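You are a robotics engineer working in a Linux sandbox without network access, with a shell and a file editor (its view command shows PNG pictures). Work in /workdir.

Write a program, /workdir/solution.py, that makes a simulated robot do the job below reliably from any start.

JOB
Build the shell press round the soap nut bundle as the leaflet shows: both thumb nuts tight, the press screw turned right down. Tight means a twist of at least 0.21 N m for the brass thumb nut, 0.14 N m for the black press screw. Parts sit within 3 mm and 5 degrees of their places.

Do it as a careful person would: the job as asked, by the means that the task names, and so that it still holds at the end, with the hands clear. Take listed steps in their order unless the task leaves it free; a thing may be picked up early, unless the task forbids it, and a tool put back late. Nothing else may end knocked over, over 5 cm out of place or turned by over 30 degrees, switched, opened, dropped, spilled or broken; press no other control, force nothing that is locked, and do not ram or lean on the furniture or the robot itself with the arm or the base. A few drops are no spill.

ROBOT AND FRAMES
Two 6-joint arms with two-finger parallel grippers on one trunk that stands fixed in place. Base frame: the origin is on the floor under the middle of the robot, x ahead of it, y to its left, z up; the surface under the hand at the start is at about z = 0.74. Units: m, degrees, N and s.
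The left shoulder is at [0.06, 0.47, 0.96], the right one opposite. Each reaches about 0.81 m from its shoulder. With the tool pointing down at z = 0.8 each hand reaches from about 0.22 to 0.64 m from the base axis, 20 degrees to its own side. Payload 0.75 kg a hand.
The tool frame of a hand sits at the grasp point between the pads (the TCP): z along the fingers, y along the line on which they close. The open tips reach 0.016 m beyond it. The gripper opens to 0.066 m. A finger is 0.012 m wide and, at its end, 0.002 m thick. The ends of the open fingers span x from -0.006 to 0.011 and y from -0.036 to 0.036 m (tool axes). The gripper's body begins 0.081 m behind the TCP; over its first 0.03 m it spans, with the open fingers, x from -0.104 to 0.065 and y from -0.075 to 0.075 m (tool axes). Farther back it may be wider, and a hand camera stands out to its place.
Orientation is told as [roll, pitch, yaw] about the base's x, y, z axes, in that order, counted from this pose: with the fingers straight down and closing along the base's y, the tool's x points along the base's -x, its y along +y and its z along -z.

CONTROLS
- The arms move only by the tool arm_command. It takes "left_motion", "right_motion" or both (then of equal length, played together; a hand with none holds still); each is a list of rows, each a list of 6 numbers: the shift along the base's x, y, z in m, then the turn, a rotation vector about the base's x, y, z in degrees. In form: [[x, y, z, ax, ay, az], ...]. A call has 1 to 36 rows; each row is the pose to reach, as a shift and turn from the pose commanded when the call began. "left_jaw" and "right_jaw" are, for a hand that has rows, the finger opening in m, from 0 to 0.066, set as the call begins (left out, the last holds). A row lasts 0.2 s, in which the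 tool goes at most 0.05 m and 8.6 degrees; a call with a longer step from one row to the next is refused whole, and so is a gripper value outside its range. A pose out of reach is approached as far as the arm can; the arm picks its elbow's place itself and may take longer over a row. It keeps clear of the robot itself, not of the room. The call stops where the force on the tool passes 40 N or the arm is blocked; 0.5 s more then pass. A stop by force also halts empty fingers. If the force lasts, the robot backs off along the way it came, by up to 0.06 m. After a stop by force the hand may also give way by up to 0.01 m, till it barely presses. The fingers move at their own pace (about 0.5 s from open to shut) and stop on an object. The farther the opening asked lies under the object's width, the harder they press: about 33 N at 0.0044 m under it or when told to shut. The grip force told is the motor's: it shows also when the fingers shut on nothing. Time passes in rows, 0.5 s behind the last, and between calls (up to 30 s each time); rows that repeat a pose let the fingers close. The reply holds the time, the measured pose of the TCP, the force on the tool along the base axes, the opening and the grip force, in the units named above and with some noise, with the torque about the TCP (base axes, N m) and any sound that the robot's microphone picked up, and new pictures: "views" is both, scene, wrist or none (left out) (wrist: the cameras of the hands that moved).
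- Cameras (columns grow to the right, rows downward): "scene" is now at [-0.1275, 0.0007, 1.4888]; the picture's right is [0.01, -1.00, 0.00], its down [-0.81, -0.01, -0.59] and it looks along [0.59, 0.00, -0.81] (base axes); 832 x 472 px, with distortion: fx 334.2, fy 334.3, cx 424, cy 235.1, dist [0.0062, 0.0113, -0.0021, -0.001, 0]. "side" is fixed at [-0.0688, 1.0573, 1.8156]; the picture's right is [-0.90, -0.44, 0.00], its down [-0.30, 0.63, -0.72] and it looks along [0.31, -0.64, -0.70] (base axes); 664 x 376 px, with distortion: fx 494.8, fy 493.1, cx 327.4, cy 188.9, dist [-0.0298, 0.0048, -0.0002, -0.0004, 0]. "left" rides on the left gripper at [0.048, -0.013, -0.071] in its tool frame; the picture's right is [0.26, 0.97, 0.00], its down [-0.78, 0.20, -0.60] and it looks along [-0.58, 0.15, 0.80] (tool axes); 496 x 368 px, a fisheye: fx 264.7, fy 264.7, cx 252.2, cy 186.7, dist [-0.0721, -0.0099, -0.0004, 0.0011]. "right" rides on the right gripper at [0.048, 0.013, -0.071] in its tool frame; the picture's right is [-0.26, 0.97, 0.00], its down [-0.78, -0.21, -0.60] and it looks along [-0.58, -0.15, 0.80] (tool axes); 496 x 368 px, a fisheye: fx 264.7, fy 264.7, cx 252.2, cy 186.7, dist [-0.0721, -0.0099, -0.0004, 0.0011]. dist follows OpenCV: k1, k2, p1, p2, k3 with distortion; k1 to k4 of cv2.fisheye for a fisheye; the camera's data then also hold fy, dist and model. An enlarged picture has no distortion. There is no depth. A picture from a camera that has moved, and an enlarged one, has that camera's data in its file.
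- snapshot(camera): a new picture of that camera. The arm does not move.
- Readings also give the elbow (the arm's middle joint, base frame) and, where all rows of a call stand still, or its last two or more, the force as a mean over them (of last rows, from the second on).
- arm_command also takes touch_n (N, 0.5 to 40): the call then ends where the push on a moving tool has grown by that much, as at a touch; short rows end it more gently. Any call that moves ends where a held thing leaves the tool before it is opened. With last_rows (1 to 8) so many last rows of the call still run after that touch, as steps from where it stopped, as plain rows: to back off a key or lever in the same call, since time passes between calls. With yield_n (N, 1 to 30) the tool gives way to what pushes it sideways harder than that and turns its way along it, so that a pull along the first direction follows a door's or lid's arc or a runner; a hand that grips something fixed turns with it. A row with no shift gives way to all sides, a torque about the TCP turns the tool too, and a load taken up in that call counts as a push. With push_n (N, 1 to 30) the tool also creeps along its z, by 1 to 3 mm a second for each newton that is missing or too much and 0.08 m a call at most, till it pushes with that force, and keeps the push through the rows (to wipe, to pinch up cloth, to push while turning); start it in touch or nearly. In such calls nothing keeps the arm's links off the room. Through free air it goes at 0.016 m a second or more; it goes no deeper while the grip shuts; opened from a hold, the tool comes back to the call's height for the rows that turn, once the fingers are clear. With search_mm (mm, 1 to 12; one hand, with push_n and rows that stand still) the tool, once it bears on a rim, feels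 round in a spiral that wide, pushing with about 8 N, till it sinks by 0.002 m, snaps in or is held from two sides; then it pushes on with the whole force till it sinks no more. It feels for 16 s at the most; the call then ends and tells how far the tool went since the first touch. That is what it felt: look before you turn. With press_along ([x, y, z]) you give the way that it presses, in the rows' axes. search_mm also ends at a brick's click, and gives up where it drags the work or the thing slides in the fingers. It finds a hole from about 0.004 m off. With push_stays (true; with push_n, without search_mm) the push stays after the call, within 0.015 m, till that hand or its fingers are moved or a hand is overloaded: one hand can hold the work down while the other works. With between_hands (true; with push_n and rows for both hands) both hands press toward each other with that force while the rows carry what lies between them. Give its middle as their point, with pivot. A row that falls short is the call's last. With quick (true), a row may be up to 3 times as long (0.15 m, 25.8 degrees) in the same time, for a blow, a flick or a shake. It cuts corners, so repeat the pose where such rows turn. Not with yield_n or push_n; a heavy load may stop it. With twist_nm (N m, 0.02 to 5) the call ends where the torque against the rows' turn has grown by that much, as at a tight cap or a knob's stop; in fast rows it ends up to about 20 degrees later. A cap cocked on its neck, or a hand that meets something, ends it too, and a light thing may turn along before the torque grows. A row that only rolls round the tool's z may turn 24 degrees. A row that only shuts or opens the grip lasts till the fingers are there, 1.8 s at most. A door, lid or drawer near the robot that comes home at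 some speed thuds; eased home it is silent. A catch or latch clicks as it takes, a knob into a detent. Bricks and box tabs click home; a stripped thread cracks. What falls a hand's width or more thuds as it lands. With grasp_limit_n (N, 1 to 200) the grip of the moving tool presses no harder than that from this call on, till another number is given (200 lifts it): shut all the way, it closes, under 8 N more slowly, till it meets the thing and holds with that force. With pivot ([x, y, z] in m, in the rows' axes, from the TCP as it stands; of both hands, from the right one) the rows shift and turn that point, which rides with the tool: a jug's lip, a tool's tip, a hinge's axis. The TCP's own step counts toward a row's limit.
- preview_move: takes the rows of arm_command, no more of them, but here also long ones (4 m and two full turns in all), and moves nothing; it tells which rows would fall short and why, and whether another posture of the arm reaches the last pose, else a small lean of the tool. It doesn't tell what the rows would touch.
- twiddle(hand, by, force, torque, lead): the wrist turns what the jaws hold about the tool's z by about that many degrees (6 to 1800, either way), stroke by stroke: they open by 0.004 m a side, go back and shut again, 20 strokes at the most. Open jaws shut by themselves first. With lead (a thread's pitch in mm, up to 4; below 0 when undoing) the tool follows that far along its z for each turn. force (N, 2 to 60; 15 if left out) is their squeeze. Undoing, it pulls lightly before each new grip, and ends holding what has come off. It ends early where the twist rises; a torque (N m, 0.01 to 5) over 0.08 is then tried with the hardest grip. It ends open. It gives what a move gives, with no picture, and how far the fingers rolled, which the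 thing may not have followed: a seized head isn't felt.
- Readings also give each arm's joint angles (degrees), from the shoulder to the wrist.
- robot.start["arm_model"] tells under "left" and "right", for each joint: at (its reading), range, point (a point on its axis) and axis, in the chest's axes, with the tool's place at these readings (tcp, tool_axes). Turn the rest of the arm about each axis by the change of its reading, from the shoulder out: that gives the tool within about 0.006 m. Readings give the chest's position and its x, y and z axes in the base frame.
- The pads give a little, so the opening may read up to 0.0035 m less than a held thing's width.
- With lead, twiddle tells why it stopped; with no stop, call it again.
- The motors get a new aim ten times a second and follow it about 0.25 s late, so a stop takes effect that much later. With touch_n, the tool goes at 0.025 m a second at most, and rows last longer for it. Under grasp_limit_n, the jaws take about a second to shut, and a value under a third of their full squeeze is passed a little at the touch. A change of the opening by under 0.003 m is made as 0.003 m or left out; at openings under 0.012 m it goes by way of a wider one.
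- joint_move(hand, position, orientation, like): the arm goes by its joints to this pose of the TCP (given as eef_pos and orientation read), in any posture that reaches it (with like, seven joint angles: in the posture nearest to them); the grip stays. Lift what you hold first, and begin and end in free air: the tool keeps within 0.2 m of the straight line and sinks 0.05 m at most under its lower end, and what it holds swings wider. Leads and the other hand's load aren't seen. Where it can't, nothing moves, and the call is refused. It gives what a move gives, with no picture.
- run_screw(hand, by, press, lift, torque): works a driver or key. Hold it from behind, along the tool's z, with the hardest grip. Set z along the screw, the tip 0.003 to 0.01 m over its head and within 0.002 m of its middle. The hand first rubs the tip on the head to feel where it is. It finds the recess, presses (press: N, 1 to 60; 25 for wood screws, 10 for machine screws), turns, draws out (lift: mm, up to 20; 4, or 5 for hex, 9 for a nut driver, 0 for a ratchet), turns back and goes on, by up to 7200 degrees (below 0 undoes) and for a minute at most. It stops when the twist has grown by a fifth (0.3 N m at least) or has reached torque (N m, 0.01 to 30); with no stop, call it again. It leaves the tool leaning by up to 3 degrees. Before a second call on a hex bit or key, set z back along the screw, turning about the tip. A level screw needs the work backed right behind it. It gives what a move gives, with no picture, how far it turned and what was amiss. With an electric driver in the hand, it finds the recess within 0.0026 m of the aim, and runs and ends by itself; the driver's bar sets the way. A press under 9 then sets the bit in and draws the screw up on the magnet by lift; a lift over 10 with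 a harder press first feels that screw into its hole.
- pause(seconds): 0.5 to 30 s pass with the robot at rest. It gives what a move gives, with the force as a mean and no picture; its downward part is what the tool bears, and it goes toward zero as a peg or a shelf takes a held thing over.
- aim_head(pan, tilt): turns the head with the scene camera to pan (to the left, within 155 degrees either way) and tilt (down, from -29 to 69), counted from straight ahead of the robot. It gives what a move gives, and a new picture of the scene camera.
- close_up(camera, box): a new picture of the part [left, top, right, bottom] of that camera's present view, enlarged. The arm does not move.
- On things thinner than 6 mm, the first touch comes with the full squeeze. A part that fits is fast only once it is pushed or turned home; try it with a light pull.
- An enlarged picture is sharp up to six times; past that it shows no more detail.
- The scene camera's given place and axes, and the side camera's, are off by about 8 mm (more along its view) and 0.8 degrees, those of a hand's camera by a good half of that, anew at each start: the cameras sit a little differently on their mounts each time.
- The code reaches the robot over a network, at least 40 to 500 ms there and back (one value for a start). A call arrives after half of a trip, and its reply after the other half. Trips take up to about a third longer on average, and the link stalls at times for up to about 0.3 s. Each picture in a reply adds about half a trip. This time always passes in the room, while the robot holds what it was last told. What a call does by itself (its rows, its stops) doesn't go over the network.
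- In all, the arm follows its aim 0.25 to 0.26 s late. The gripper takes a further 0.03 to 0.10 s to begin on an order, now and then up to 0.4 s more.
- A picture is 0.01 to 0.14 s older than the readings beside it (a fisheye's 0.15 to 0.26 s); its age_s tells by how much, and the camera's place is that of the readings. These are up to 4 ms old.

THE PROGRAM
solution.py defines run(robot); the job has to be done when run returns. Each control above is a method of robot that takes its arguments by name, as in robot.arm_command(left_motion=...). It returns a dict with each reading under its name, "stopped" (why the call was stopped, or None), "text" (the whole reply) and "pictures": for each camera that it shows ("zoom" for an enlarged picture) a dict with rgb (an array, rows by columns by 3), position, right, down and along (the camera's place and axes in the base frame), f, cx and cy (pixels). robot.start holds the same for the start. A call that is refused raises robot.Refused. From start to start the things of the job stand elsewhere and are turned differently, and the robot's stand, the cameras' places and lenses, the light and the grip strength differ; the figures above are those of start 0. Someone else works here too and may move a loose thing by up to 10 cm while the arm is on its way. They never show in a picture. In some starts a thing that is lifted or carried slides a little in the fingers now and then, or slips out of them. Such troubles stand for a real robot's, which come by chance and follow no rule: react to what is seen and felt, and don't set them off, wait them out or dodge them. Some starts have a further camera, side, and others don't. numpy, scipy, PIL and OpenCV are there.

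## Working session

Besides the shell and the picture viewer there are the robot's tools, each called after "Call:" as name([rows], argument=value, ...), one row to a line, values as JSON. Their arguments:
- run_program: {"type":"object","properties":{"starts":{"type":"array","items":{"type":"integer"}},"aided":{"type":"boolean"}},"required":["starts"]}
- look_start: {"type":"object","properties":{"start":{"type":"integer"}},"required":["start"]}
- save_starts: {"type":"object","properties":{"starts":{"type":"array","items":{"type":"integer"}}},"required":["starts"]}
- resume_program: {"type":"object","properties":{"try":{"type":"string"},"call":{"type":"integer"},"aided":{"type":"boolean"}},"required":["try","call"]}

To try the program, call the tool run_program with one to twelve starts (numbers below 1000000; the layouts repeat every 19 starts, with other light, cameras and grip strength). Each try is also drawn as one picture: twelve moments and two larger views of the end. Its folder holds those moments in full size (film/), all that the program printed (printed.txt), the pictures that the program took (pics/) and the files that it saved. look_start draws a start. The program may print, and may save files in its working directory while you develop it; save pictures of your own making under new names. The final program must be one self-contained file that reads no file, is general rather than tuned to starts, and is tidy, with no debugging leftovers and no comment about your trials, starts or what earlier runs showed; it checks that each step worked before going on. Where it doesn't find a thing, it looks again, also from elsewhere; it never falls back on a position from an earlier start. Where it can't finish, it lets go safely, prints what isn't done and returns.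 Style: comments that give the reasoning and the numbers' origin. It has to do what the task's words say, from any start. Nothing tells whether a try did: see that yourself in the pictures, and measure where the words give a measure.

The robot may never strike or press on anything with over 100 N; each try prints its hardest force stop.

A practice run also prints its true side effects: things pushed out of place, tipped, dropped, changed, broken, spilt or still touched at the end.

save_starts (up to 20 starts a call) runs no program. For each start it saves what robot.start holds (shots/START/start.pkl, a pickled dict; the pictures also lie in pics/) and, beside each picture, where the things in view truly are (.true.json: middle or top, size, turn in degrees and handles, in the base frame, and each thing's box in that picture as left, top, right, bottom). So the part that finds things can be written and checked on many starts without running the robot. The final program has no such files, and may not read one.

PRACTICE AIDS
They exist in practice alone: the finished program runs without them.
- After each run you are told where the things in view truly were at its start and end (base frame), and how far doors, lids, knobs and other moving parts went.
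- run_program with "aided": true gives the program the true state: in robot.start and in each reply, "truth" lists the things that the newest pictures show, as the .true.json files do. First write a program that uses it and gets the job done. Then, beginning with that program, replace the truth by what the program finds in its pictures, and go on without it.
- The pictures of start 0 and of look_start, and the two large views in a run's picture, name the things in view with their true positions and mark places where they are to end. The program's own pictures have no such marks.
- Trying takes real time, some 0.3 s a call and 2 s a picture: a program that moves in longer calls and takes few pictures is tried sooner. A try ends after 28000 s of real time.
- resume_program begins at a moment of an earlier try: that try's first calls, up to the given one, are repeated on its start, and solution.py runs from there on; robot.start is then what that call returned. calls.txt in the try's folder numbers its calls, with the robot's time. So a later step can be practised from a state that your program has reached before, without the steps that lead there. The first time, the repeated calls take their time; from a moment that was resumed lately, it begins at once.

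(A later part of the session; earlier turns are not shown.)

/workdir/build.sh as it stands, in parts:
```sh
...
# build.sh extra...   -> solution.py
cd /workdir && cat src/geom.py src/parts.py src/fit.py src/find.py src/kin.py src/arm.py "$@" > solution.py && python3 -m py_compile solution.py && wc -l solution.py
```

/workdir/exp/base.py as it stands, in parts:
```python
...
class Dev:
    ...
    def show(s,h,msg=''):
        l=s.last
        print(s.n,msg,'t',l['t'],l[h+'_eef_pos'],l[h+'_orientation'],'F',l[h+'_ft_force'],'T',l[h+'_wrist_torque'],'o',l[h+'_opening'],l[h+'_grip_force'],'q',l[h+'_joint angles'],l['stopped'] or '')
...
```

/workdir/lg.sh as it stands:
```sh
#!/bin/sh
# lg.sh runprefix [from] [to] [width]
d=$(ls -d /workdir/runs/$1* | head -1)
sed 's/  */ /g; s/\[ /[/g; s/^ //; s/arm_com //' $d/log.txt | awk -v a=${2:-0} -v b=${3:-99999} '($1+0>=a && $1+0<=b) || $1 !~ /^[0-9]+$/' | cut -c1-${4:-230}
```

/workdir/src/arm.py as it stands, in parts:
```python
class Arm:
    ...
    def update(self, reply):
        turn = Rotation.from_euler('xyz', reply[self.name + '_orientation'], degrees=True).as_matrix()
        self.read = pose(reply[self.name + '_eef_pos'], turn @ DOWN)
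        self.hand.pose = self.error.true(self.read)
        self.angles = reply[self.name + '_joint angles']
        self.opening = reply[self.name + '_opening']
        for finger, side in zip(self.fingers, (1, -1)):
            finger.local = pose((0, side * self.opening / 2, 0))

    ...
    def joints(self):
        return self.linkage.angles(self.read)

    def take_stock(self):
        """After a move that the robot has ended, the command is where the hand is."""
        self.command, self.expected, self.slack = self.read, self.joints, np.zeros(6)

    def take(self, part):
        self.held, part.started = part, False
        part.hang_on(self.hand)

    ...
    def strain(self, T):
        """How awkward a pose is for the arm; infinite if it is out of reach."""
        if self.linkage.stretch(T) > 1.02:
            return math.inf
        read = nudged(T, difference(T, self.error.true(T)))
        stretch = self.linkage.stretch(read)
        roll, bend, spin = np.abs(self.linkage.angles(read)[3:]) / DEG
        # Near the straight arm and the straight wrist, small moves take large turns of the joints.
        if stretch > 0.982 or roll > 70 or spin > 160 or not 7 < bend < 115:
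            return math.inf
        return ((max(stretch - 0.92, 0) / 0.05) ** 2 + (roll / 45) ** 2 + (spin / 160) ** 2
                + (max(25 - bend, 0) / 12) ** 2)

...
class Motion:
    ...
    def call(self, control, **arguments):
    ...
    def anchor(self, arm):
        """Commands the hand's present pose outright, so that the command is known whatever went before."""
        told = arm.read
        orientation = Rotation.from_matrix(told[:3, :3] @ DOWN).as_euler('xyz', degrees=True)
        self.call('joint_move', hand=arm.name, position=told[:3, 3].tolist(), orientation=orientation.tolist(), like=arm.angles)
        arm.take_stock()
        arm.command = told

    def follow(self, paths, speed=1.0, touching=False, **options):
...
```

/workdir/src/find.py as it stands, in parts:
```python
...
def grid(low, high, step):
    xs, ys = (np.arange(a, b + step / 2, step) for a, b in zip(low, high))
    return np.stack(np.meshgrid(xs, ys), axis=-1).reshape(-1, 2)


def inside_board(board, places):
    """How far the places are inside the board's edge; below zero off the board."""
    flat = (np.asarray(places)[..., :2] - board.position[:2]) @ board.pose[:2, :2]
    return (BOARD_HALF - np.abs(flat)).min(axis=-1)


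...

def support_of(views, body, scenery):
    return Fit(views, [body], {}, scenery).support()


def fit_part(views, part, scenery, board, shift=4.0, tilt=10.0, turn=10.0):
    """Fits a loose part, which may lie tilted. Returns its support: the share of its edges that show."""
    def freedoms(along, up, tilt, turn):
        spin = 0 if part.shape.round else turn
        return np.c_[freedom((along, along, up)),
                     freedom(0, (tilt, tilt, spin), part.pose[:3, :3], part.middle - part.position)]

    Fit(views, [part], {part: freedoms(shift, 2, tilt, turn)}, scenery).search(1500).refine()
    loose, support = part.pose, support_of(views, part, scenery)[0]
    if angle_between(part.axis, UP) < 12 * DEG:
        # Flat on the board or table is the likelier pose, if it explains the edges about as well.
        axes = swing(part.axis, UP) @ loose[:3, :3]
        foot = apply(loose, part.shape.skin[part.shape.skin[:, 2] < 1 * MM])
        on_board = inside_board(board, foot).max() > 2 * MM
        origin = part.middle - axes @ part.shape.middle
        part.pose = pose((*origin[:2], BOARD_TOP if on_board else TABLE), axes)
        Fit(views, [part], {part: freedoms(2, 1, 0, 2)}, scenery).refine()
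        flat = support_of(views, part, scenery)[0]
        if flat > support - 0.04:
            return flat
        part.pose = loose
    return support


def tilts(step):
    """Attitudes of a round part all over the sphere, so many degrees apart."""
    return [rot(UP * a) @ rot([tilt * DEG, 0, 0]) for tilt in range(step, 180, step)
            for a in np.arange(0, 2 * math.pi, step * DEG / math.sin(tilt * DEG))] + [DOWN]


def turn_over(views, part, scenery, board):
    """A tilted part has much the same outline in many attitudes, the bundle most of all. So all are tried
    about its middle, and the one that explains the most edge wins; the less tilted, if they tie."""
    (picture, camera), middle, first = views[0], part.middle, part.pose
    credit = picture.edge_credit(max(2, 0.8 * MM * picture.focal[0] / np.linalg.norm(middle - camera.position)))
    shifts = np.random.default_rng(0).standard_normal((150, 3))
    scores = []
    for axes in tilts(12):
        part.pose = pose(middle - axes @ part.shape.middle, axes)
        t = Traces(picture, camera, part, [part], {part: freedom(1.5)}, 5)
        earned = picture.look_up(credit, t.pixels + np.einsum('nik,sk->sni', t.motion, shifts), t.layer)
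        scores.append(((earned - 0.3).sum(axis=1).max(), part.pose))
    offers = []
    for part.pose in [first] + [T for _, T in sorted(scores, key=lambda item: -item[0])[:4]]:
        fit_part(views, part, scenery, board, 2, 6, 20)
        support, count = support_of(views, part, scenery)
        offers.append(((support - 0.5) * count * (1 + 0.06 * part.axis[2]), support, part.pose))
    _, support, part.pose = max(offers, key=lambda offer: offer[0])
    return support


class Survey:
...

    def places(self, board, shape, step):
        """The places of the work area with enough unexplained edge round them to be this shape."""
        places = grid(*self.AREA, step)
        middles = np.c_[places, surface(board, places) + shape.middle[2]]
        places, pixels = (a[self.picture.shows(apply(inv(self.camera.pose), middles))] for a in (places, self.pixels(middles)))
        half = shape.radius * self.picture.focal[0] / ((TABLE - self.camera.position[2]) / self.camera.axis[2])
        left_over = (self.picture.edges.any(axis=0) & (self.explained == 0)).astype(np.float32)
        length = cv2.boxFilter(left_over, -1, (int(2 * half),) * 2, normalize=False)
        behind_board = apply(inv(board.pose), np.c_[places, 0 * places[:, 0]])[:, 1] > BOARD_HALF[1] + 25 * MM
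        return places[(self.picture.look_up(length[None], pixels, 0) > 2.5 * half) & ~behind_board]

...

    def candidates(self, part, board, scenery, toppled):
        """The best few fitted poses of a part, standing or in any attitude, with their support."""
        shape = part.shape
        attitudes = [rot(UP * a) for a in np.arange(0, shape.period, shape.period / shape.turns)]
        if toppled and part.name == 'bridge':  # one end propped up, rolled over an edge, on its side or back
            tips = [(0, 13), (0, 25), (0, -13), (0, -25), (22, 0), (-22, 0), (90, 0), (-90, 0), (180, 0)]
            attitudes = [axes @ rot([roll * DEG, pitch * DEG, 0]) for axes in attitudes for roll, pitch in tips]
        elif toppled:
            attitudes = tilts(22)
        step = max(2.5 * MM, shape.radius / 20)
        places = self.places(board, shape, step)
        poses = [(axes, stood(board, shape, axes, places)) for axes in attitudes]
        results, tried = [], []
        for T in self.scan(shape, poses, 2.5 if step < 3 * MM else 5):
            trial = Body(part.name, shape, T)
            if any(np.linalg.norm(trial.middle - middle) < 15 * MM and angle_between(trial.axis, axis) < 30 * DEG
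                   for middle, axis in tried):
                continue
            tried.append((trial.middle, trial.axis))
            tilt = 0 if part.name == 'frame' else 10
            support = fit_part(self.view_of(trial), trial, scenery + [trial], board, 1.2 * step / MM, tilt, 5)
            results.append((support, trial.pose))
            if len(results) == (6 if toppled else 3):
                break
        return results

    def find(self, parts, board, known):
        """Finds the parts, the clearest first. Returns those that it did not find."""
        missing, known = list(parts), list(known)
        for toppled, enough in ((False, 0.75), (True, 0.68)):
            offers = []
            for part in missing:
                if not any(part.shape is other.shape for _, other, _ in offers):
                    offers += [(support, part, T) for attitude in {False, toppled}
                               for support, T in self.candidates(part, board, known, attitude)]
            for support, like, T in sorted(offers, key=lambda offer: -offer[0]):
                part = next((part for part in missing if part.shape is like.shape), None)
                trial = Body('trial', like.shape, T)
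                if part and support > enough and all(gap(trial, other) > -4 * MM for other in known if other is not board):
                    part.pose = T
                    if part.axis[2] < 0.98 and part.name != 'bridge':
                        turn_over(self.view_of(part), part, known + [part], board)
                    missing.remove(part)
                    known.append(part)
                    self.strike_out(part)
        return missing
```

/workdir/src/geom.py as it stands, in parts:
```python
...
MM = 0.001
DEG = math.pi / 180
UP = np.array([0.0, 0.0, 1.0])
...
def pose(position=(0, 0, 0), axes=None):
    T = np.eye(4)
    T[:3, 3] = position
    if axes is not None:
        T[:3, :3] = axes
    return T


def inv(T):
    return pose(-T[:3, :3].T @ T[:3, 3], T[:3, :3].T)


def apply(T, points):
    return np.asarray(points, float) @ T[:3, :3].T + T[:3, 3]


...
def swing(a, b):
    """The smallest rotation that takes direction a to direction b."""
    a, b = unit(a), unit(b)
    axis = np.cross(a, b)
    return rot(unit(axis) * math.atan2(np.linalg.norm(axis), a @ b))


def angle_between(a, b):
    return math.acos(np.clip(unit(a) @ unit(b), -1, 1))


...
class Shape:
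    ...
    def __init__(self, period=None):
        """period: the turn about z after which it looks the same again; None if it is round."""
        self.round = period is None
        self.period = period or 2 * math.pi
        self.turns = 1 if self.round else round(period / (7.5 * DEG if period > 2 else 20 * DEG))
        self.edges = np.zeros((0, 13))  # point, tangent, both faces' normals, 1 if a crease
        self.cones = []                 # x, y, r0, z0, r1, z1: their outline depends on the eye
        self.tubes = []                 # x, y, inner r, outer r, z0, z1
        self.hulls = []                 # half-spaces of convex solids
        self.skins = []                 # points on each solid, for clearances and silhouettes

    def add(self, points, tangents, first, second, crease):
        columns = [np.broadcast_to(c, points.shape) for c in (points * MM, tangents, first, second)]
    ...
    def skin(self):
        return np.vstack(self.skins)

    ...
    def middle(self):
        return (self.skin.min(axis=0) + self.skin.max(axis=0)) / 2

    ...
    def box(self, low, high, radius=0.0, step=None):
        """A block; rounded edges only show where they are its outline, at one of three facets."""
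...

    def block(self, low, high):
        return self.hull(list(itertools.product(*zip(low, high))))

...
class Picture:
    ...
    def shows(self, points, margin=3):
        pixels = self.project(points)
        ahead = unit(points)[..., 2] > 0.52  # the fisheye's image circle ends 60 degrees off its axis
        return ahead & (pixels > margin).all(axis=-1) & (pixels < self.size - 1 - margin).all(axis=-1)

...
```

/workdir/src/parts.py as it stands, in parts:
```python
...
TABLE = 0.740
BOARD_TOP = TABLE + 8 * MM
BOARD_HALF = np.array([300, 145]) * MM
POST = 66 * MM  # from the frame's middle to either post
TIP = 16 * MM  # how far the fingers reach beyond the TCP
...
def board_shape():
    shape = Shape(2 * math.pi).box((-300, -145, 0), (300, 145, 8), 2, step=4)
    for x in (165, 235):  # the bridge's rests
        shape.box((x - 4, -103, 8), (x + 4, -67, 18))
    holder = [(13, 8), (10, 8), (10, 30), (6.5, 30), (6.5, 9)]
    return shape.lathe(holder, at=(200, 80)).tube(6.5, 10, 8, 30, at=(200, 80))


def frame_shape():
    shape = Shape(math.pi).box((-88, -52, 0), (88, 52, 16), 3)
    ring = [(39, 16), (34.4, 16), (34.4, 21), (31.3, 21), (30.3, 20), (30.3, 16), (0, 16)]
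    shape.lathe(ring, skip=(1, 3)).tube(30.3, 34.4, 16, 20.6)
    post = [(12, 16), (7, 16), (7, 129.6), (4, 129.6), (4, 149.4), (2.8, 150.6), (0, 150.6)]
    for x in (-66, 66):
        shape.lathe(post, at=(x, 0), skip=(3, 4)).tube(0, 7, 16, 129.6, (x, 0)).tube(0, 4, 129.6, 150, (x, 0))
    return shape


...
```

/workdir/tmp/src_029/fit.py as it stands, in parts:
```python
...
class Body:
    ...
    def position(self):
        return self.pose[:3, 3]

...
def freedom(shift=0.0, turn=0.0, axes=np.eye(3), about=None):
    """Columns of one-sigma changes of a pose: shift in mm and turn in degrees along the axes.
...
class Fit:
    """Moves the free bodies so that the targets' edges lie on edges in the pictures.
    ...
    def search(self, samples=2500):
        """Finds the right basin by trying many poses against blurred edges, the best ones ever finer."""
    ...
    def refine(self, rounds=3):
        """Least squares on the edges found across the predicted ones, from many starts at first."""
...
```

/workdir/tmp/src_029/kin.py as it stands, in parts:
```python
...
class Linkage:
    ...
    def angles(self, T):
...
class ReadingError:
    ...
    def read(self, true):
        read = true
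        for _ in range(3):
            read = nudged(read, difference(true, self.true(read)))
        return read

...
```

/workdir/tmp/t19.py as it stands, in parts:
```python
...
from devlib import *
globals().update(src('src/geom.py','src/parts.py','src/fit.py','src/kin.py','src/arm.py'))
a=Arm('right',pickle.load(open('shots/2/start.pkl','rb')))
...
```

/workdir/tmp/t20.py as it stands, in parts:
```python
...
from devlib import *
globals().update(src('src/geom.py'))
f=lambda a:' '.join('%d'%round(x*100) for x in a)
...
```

```bash
cd /workdir && ./lg.sh 030_start23 470 556 170 | grep -v -e settled | cut -c1-170 | tail -62; cat exp/twist4.py
```

```text
489 845 LOOK l d[1. -2.4 -0.9 0.4 0.1 -0.3] sup 0.83/318 | nut sup 0.90/93 d[-0.2 0.5 -0.3 -0.9 -0.7 0.1] [263. 25.3 889.5] t0.4 seat[0.2 0.2 6.4] t0.4 TRUE[269 36 895] y
490 848 l [263.5 26.9 907.6] o43.8 F[3 -8 0] w[-2 73 159] 
491 850 l [262.6 26.6 909.9] o43.8 F[0 -1 2] w[-2 73 158] 
492 852 l [263. 26.6 909.1] o27.0 F[1 -1 5] w[-2 72 158] 
493 858 l [262.8 26.2 908.5] o27.3 F[1 -1 4] w[-2 73 -160] tw0.02 g14 
494 859 l [262.8 26.1 908.4] o27.0 F[1 -3 4] w[-2 72 -160] 
495 863 l [262.6 26.2 908.3] o43.2 F[0 0 0] w[-2 72 159] 
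497 863 LOOK l d[0.4 -0.4 0.2 0.1 0.1 -0.9] sup 0.89/325 | nut sup 0.96/93 d[-0.2 -0.1 -0.8 1.1 1.4 -0.1] [262.8 25.2 888.7] t1.6 seat[0.2 0.5 5.6] t1.6 TRUE[269 36 894] 
498 867 l [263. 25.9 908.6] o27.3 F[1 -1 0] w[-2 72 160] 
499 871 l [263.2 26.1 908.5] o27.3 F[-4 3 -1] w[-2 72 -160] tw0.03 g13 
500 872 l [263.2 26. 908.5] o27.3 F[0 -3 0] w[-2 72 -160] 
501 877 l [263.5 25.5 908.7] o43.2 F[0 -2 -1] w[-2 72 159] 
503 877 LOOK l d[0. -0.8 0.5 0.3 0. 0.5] sup 0.84/345 | nut sup 0.97/93 d[-0.3 -0.2 -1. 0.7 0.5 -0.1] [262.5 24.9 887.7] t2.4 seat[-0. 0.6 4.7] t2.4 TRUE[269 36 893] y-17
504 879 l [264.2 25.3 908.8] o43.2 F[3 -6 1] w[-2 72 159] 
505 881 l [262.9 25.3 907.5] o27.0 F[3 -6 0] w[-3 72 159] 
506 886 l [263.8 25.1 908. ] o27.0 F[1 -3 -2] w[-2 72 -160] tw0.01 g13 
507 887 l [263.8 25.1 908. ] o27.0 F[1 -4 0] w[-2 72 -160] 
508 891 l [263.2 25.6 907.7] o44.1 F[0 -1 0] w[-3 72 160] 
510 891 LOOK l d[-0.3 -0.4 0. 0.2 -0. -0. ] sup 0.87/335 | nut sup 0.95/93 d[0. -0.4 -1. -0.1 -0.3 -0.1] [262.5 24.5 886.7] t2.1 seat[-0.2 0.6 3.7] t2.1 TRUE[269 36 892] 
511 894 l [262.7 25.2 907.7] o27.3 F[1 -3 0] w[-2 72 160] 
512 899 l [263.2 25.3 907.3] o27.3 F[2 -3 0] w[-3 72 -160] tw0.05 g14 
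513 900 l [263.2 25.3 907.3] o27.3 F[2 -3 -1] w[-3 72 -160] 
514 904 l [261.9 25.5 906.5] o43.2 F[-1 0 -2] w[-3 71 160] 
516 904 LOOK l d[0.2 -0.1 0.1 0.1 0. -0.5] sup 0.87/325 | nut sup 0.95/93 d[-0.1 -0.2 -1.1 -0. 0.3 0. ] [262.3 24.4 885.7] t2.3 seat[-0.2 0.6 2.7] t2.3 TRUE[269 36 891] y
517 907 l [262.5 25.6 906.8] o27.3 F[1 -4 0] w[-2 71 160] 
518 918 l [263.3 25.4 907. ] o27.0 F[0 0 0] w[-2 71 -160] tw0.02 g14 
519 919 l [263.3 25.5 907. ] o27.0 F[1 -4 1] w[-2 71 -160] 
520 924 l [262.3 25.4 906.2] o43.2 F[2 -1 -2] w[-2 71 159] 
522 924 LOOK l d[0.1 -0.2 0.7 0. 0.1 -0.5] sup 0.82/327 | nut sup 0.97/93 d[0.1 -0.1 -0.7 -0.1 -0.1 -0.2] [262.5 24.3 885. ] t2.1 seat[-0.1 0.6 2. ] t2.1 TRUE[269 36 890]
523 927 l [262.7 25.3 906.8] o27.3 F[2 -3 0] w[-2 71 160] 
524 937 l [263.2 25.2 906.7] o27.3 F[0 1 0] w[-2 71 -160] tw0.03 g14 
525 938 l [263.3 25.2 906.7] o27.3 F[1 -2 2] w[-2 71 -160] 
526 942 l [262.3 25.7 905.5] o43.2 F[-1 1 -2] w[-2 71 159] 
528 942 LOOK l d[-0.3 -0.4 0.1 0.1 -0.1 -0.3] sup 0.80/327 | nut sup 0.96/93 d[-0. -0.3 -1. -0.3 -0.4 -0. ] [262.5 24. 884. ] t1.7 seat[-0.4 0.5 1. ] t1.7 TRUE[269 36 889
529 945 l [262.3 25.4 905.6] o27.3 F[1 -2 0] w[-2 71 160] 
530 955 l [265.2 25.6 906.3] o27.3 F[0 1 0] w[-2 71 -116] tw-0.11 g14 stopped in row 32 (left hand): the torque grew by the amount asked; the com
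531 956 l [265.2 25.6 906.3] o27.0 F[-1 1 0] w[-2 71 -116] 
531 956 == tighten left nut
532 957 l [265.4 26.2 906.4] o43.2 F[1 1 0] w[-3 71 -100] 
534 957 LOOK l d[-0.9 -1.8 0.1 -0.1 -0.1 -0. ] sup 0.75/640 | nut sup 0.89/93 d[1.3 0.1 -0. -1.1 -1.2 0.1] [263.8 24.1 884. ] t0.3 seat[0.2 -0.2 0.8] t0.3 TRUE[269 36 888
535 960 l [262.4 25.2 903. ] o43.2 F[-2 6 1] w[-3 72 -98] 
536 962 l [262. 23.7 905.3] o43.2 F[1 0 2] w[-3 73 -99] 
537 963 l [262. 23.8 905. ] o27.0 F[-1 4 3] w[-3 73 -99] 
538 972 l [265.6 23.2 904.4] o26.7 F[4 -4 4] w[-2 72 -130] tw0.13 g24 
539 973 l [265.7 23.1 904.5] o26.7 F[0 2 -3] w[-2 72 -130] 
540 975 l [267. 23.9 904.7] o43.5 F[-2 4 -1] w[-2 72 -100] 
542 975 LOOK l d[-0.1 -0.7 -0.6 0. -0. 0.2] sup 0.76/607 | nut sup 0.94/93 d[-0.5 -0.7 -1.4 0.1 1.3 0. ] [263.3 23.3 882.6] t1.4 seat[-0.1 0.5 -0.6] t1.4 TRUE[269 36 888]
543 977 l [264. 22.3 904.2] o43.5 F[2 -4 -1] w[-3 72 -99] 
544 979 l [262.6 23.6 903.1] o43.5 F[0 0 2] w[-3 72 -99] 
545 980 l [262.6 23.1 903.1] o27.0 F[0 2 2] w[-3 72 -99] 
546 988 l [261.5 23.8 902.2] o27.0 F[-2 2 2] w[-2 72 -130] tw0.19 g24 
547 989 l [261.5 23.9 902.2] o27.0 F[1 -3 2] w[-2 72 -130] 
548 991 l [262.6 24. 901.6] o44.1 F[2 -3 1] w[-2 72 -100] 
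550 991 LOOK l d[0. -0.3 -0.2 -0.1 0. -0.7] sup 0.79/621 | nut sup 0.95/93 d[-0. -0.5 -0.4 -0.8 -0.6 0.1] [263.2 22.8 882.3] t1.3 seat[-0.4 0.6 -1.1] t1.3 TRUE[269 36 888
551 994 l [262.3 23.3 901.6] o27.0 F[2 -1 0] w[-2 72 -100] 
552 1002 l [265. 23.5 901.8] o26.7 F[3 -4 -1] w[-2 72 -130] tw0.30 g23 
553 1003 l [265.4 23.2 901.8] o26.7 F[2 -4 0] w[-1 72 -131] 
553 1003 !! SETBACK in tighten : the nut does not get tight
553 1003 == recover
554 1004 l [265.4 23.2 901.8] o26.7 F[3 -5 1] w[-1 72 -131] 
555 1006 l [265.8 23. 901.9] o42.9 F[-1 1 -1] w[-1 72 -131] 
556 1008 l [265.8 22.8 953. ] o42.9 F[1 -2 -3] w[-1 80 -131] 
p=[p for p in c.parts if p.name=='nut'][0]
arm=left
def yaw():
    r=M.call('snapshot',camera=arm.name)
    ts=[t for t in r['truth'] if 'brass' in t['name']]
    t=min(ts,key=lambda t:np.linalg.norm(np.array(t['centre'])-p.middle)); return t['yaw'],t['centre']
def hold(off=(0,0,0),turn=(0,0,0)):
    M.roll(arm,-60*DEG,23*DEG,wait=3,jaws=p.width+16*MM)
    J.eyes.look(arm,p)
    g=p.grasp(0); T=p.like(pose(p.position),arm.hand.pose@inv(g))@g
    T=T@pose(PAD+np.array(off)*MM,rot(np.array(turn)*DEG))@pose(-PAD)
    J.settle(arm,T,(1,2,1)); M.jaws([arm],0.0)
def spin(tq,tilt=0,push=(0,0,0),n=16,step=1.5):
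    z=UP*-1; x=arm.command[:3,0]; R=[]
    for k in range(1,n+1):
        Q=rot(z*k*step*DEG)@rot(x*tilt*k/n*DEG); d=arm.command[:3,:3]@PAD
        R.append(np.r_[d-Q@d+arm.command[:3,:3]@np.array(push)*MM*min(k/4,1),Rotation.from_matrix(Q).as_rotvec()])
    t=M.rows({arm:R},twist_nm=tq); arm.expected=arm.joints
    return t and t[:18]
def trial(name,h={},**k):
  try:
    for tq in (.23,.3):
        hold(**h); a=arm.hand.pose; s0=arm.joints[5]; o=arm.opening
        st=spin(tq,**k); turned=(arm.joints[5]-s0)/DEG; w=(arm.hand.position-a[:3,3])@a[:3,:3]/MM
        r=M.robot.pause(seconds=0.5)
        log('X',name,tq,st,'turned %.1f'%turned,'walk',w,'o %.1f %.1f'%(o/MM,arm.opening/MM),'tw %.2f'%-np.dot(r['left_wrist_torque'],arm.read[:3,2]),'F',np.array(r['left_ft_force'])@a[:3,:3],'yaw',*yaw())
        M.jaws([arm],p.width+16*MM); J.shift(arm,UP*15*MM); M.anchor(arm)
        if not st: break
  except Setback as e: log('X',name,'failed',e)
trial('base')
trial('shallow',dict(off=(0,0,-4)))
trial('deep',dict(off=(0,0,3)))
trial('ramp',tilt=8)
trial('tilted',dict(turn=(8,0,0)))
trial('side',push=(0,8,0))
trial('x+',dict(off=(4,0,0)))
trial('x-',dict(off=(-4,0,0)))
trial('lean',dict(turn=(0,12,0)))
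```

```bash
cd /workdir && ./lg.sh 030_start22 296 306 190 | head -20; echo; ./lg.sh 030_start24 1012 1020 190 | head -14; echo; ./lg.sh 030_start29 228 236 190 | head -14; grep -h -E "LOOK.*\| (cup|sieve|basket|bundle|ram|bridge|nut|screw) sup" runs/030*/log.txt | grep -v " t[0-9]" | awk '{print}' | python3 -c "
import sys,re,numpy as np
for l in sys.stdin:
    m=re.search(r'\| (\w+) sup (\S+) d\[(.*?)\]',l); d=np.array(m[3].split(),float)
    if np.linalg.norm(d[:3])>3.5 or np.linalg.norm(d[3:])>6: print(l[:9],m[1],m[2],d)
" | head -30
```

```text
297 508 LOOK r d[1.3 -0.5 -0.9 -0.3 -0.1 0. ] sup 0.84/367 | bridge sup 0.98/272 d[-0.1 0.9 -0. -0. -0. -0.2] [389.5 -176.6 748.5] t0.0 y145.8 TRUE[387 -193 755] y-35 t0
298 511 r [390. -176.3 779.8] o54.0 F[0 -1 2] w[4 49 68] 
300 511 LOOK r d[-0.5 0.4 -0.1 0.1 0. 0.1] sup 0.77/472 | bridge sup 0.87/327 d[-0.1 0.2 0.1 -0. 0. -0.1] [389.4 -176.4 748.6] t0.0 y145.7 TRUE[387 -193 755] y-35 t0
301 514 r [389.6 -177. 768.9] o54.0 F[-1 0 2] w[3 47 68] 
301 514 settled [0.5 -0.4 -0.3] rot [-0.2 -0. -0. ]
302 515 r [389.8 -176.8 768.7] o29.8 F[-1 0 7] w[3 47 68] 
303 518 r [388.6 -178.7 801.3] o0.0 F[-1 -1 1] w[3 52 68] bri[-153.7 -125.9 -89. ] stopped in row 7 (right hand): the held thing left the tool; the commanded 
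303 518 !! SETBACK in send : a move ended early: stopped in row 7 (right hand): the held thing left the tool; the commanded pose is now the measured one
303 518 == recover
304 519 r [388.7 -178.6 801.4] o0.0 F[-1 -1 0] w[3 52 68] 
305 520 r [389.4 -177.9 801.4] o16.0 F[2 1 0] w[3 52 68] 
306 523 r [388.7 -177.4 852.5] o16.0 F[0 1 -2] w[3 60 67] 

1013 1760 LOOK l d[0.6 0. 0.3 -0.4 -0.1 -0.2] sup 0.85/153 | ram sup 0.88/147 d[-0.5 0.2 1.2 0.8 0.8 -0.3] [685.1 309.5 742.8] t20.6 TRUE[679 314 761] y-124 t21
1014 1762 l [688.7 312.3 776.1] o41.4 F[-8 2 2] w[4 44 -2] 
1015 1764 l [689.1 312.2 778.6] o41.4 F[-9 1 2] w[4 46 -2] 
1015 1764 settled [0.1 0.5 -0.8] rot [0.1 0.4 -0.3]
1016 1766 l [690.2 311.9 779.1] o16.6 F[2 0 1] w[4 46 -2] 
1017 1768 l [690.9 311.7 807.5] o16.6 F[1 0 -4] w[4 50 -2] ram[333.7 -425.7 -62.8] 
1017 1768 == set_down left
1018 1773 l [572.6 202.7 1007. ] o16.6 F[-1 0 1] w[20 86 -42] ram[229.9 -304.9 137.1] 
1019 1777 l [442.2 88.8 937.1] o0.0 F[0 0 3] w[43 90 -108] ram[107.8 -177.4 67. ] stopped in row 19 (left hand): the held thing left the tool; the commanded 
1019 1777 TEXT {} heard: thud
1019 1777 !! SETBACK in send : a move ended early: stopped in row 19 (left hand): the held thing left the tool; the commanded pose is now the measured one
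1019 1777 == recover
1020 1778 l [442.3 88.7 936.9] o0.0 F[1 0 0] w[43 90 -108] 

228 445 l [492.8 77.2 817.9] o66.1 F[2 -1 2] w[0 67 -1] 
230 445 LOOK l d[0. -0.3 0.2 0.1 0.1 -0. ] sup 0.85/288 | basket sup 0.95/220 d[0.2 -0.2 0.2 -0. 0. -0. ] [497.4 74.4 748.6] t0.0 TRUE[498 76 772] y-89 t0
231 448 l [496.5 74.5 798.5] o66.1 F[-2 3 1] w[-1 65 -1] 
231 448 settled [-0.3 -0.6 -0.9] rot [-0.1 -0.1 0.1]
232 450 l [496.8 74.6 798.4] o47.3 F[-7 6 3] w[-1 66 -1] 
233 452 l [497. 75.4 826.6] o47.3 F[2 0 -4] w[-1 70 -1] bas[116.2 -230.5 -27.5] 
233 452 == insert left
234 454 l [485.6 64.5 884. ] o0.0 F[2 -2 0] w[-1 79 -1] bas[105.5 -219. 29.9] stopped in row 4 (left hand): the held thing left the tool; the commanded p
234 454 !! SETBACK in send : a move ended early: stopped in row 4 (left hand): the held thing left the tool; the commanded pose is now the measured one
234 454 == recover
235 456 l [485.6 64.5 883.9] o0.0 F[2 -1 0] w[-1 79 -1] 
236 457 l [485.6 64.4 884. ] o16.1 F[-4 2 -1] w[-1 79 -1] 
```

```bash
cd /workdir && cp -r src tmp/src_038 && python3 - <<'E'
import re
def sub(f, a, b, n=1):
    s=open(f).read()
    assert s.count(a)>=1, (f,a)
    assert n==0 or s.count(a)==n, (f,a,s.count(a))
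    open(f,'w').write(s.replace(a,b))

# ---- geom / parts: slabs that things can stand on
sub('src/geom.py','''        self.skins = []                 # points on each solid, for clearances and silhouettes
''','''        self.skins = []                 # points on each solid, for clearances and silhouettes
        self.floor = None               # half length, half width and height of a slab that things can stand on
''')
sub('src/geom.py','''    def block(self, low, high):
''','''    def slab(self, x, y, z, radius, step=None):
        self.floor = np.array([x, y, z]) * MM
        return self.box((-x, -y, 0), (x, y, z), radius, step)

    def block(self, low, high):
''')
sub('src/parts.py','''BOARD_TOP = TABLE + 8 * MM
BOARD_HALF = np.array([300, 145]) * MM
''','')
sub('src/parts.py','.box((-300, -145, 0), (300, 145, 8), 2, step=4)','.slab(300, 145, 8, 2, step=4)')
sub('src/parts.py','.box((-88, -52, 0), (88, 52, 16), 3)','.slab(88, 52, 16, 3)')

# ---- find
s=open('src/find.py').read()
a=s.index('def inside_board'); b=s.index('def support_of')
s=s[:a]+'''def inside(body, places):
    """How far the places are inside the edge of the board or of the frame's base; below zero off it."""
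    flat = (np.asarray(places)[..., :2] - body.position[:2]) @ body.pose[:2, :2]
    return (body.shape.floor[:2] - np.abs(flat)).min(axis=-1)


def surface(bodies, places, margin=0.0):
    """The height of the table at the places, or of the slabs among the bodies, that far inside their edges."""
    return np.max([np.where(inside(body, places) > margin, body.position[2] + body.shape.floor[2], TABLE)
                   for body in bodies if body.shape.floor is not None], axis=0)


def stood(bodies, shape, axes, places):
    """Where the shape's origin is when it lies with these axes and its middle over the places."""
    depth = ((shape.skin - shape.middle) @ axes.T)[:, 2].min()
    return np.concatenate([places, (surface(bodies, places) - depth)[..., None]], axis=-1) - axes @ shape.middle


'''+s[b:]
a=s.index('def fit_part'); b=s.index('def tilts')
s=s[:a]+'''def fit_part(views, part, scenery, shift, tilt, turn):
    """Fits a loose part that may be off by so many mm and degrees. Returns the share of its edges that show."""
    def freedoms(along, up, tilt, turn):
        spin = 0 if part.shape.round else turn
        return np.c_[freedom((along, along, up)),
                     freedom(0, (tilt, tilt, spin), part.pose[:3, :3], part.middle - part.position)]

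    Fit(views, [part], {part: freedoms(shift, 2, tilt, turn)}, scenery).search(1500).refine()
    loose, support = part.pose, support_of(views, part, scenery)[0]
    axes = swing(part.axis, UP) @ loose[:3, :3]
    origin = part.middle - axes @ part.shape.middle
    foot = apply(loose, part.shape.skin[part.shape.skin[:, 2] < 1 * MM])
    floor = surface([body for body in scenery if body is not part], foot, 2 * MM).max()
    if angle_between(part.axis, UP) < 12 * DEG and abs(origin[2] - floor) < 14 * MM:
        # Flat on what is under it is the likelier pose, if that explains the edges about as well.
        part.pose = pose((*origin[:2], floor), axes)
        Fit(views, [part], {part: freedoms(2, 1, 0, 2)}, scenery).refine()
        flat = support_of(views, part, scenery)[0]
        if flat > support - 0.04:
            return flat
        part.pose = loose
    return support


'''+s[b:]
s=s.replace('def turn_over(views, part, scenery, board):','def turn_over(views, part, scenery):')
s=s.replace('fit_part(views, part, scenery, board, 2, 6, 20)','fit_part(views, part, scenery, 2, 6, 20)')
s=s.replace('''    def places(self, board, shape, step):
        """The places of the work area with enough unexplained edge round them to be this shape."""
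        places = grid(*self.AREA, step)
        middles = np.c_[places, surface(board, places) + shape.middle[2]]
        places, pixels = (a[self.picture.shows(apply(inv(self.camera.pose), middles))] for a in (places, self.pixels(middles)))
''','''    def places(self, known, shape, step):
        """The places of the work area with enough unexplained edge round them to be this shape."""
        board, places = known[0], grid(*self.AREA, step)
        middles = np.c_[places, surface(known, places) + shape.middle[2]]
        shown = self.picture.shows(apply(inv(self.camera.pose), middles))
        places, pixels = places[shown], self.pixels(middles[shown])
''')
s=s.replace('''        behind_board = apply(inv(board.pose), np.c_[places, 0 * places[:, 0]])[:, 1] > BOARD_HALF[1] + 25 * MM
''','''        behind_board = (places - board.position[:2]) @ board.pose[:2, 1] > board.shape.floor[1] + 25 * MM
''')
s=s.replace('def candidates(self, part, board, scenery, toppled):','def candidates(self, part, known, toppled):')
s=s.replace('''        places = self.places(board, shape, step)
        poses = [(axes, stood(board, shape, axes, places)) for axes in attitudes]''','''        places = self.places(known, shape, step)
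        poses = [(axes, stood(known, shape, axes, places)) for axes in attitudes]''')
s=s.replace('trial, scenery + [trial], board, 1.2 * step / MM','trial, known + [trial], 1.2 * step / MM')
s=s.replace('''    def find(self, parts, board, known):
        """Finds the parts, the clearest first. Returns those that it did not find."""''','''    def find(self, parts, known):
        """Finds the parts, the clearest first, among the known things, of which the board is the first.
        Returns those that it did not find."""''')
s=s.replace('self.candidates(part, board, known, attitude)','self.candidates(part, known, attitude)')
s=s.replace('for other in known if other is not board):','for other in known[1:]):')
s=s.replace('known + [part], board)','known + [part])')
open('src/find.py','w').write(s)

# ---- arm
sub('src/arm.py','''        self.opening = reply[self.name + '_opening']
''','''        self.opening = reply[self.name + '_opening']
        self.twist = -np.dot(reply[self.name + '_wrist_torque'], self.read[:3, 2])  # what holds a clockwise turn back
''')
sub('src/arm.py','''        roll, bend, spin = np.abs(self.linkage.angles(read)[3:]) / DEG
        # Near the straight arm and the straight wrist, small moves take large turns of the joints.
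        if stretch > 0.982 or roll > 70 or spin > 160 or not 7 < bend < 115:''','''        roll, bend, spin = self.linkage.angles(read)[3:] / DEG
        # Near the straight arm and the straight wrist, small moves take large turns of the joints,
        # and rows cannot take the wrist through its straight position.
        if stretch > 0.982 or abs(roll) > 70 or abs(spin) > 160 or not 7 < bend < 115:''')
sub('src/arm.py','''        self.call('joint_move', hand=arm.name, position=told[:3, 3].tolist(), orientation=orientation.tolist(), like=arm.angles)
        arm.take_stock()
        arm.command = told
''','''        with contextlib.suppress(Setback):  # refused, it has moved nothing, and the old command holds
            self.call('joint_move', hand=arm.name, position=told[:3, 3].tolist(), orientation=orientation.tolist(),
                      like=arm.angles)
            arm.take_stock()
            arm.command = told
''')
sub('src/arm.py','self.held, part.started = part, False\n','self.held = part\n')
E
grep -n "inside_board\|BOARD_\|surface(" src/*.py | grep -v "^src/find"
```

```text
src/cell.py:126:                trial = Body('trial', part.shape, pose((*xy, surface(self.board, xy)), axes))
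src/cell.py:127:                inside = inside_board(self.board, apply(trial.pose, part.shape.skin))
src/job.py:74:        on_board = inside_board(self.cell.board, apply(frame.pose, frame.shape.skin)).max() > -2 * MM
src/job.py:131:            frame.pose = pose((*middle[:2], surface(self.cell.board, middle)), axes)
```

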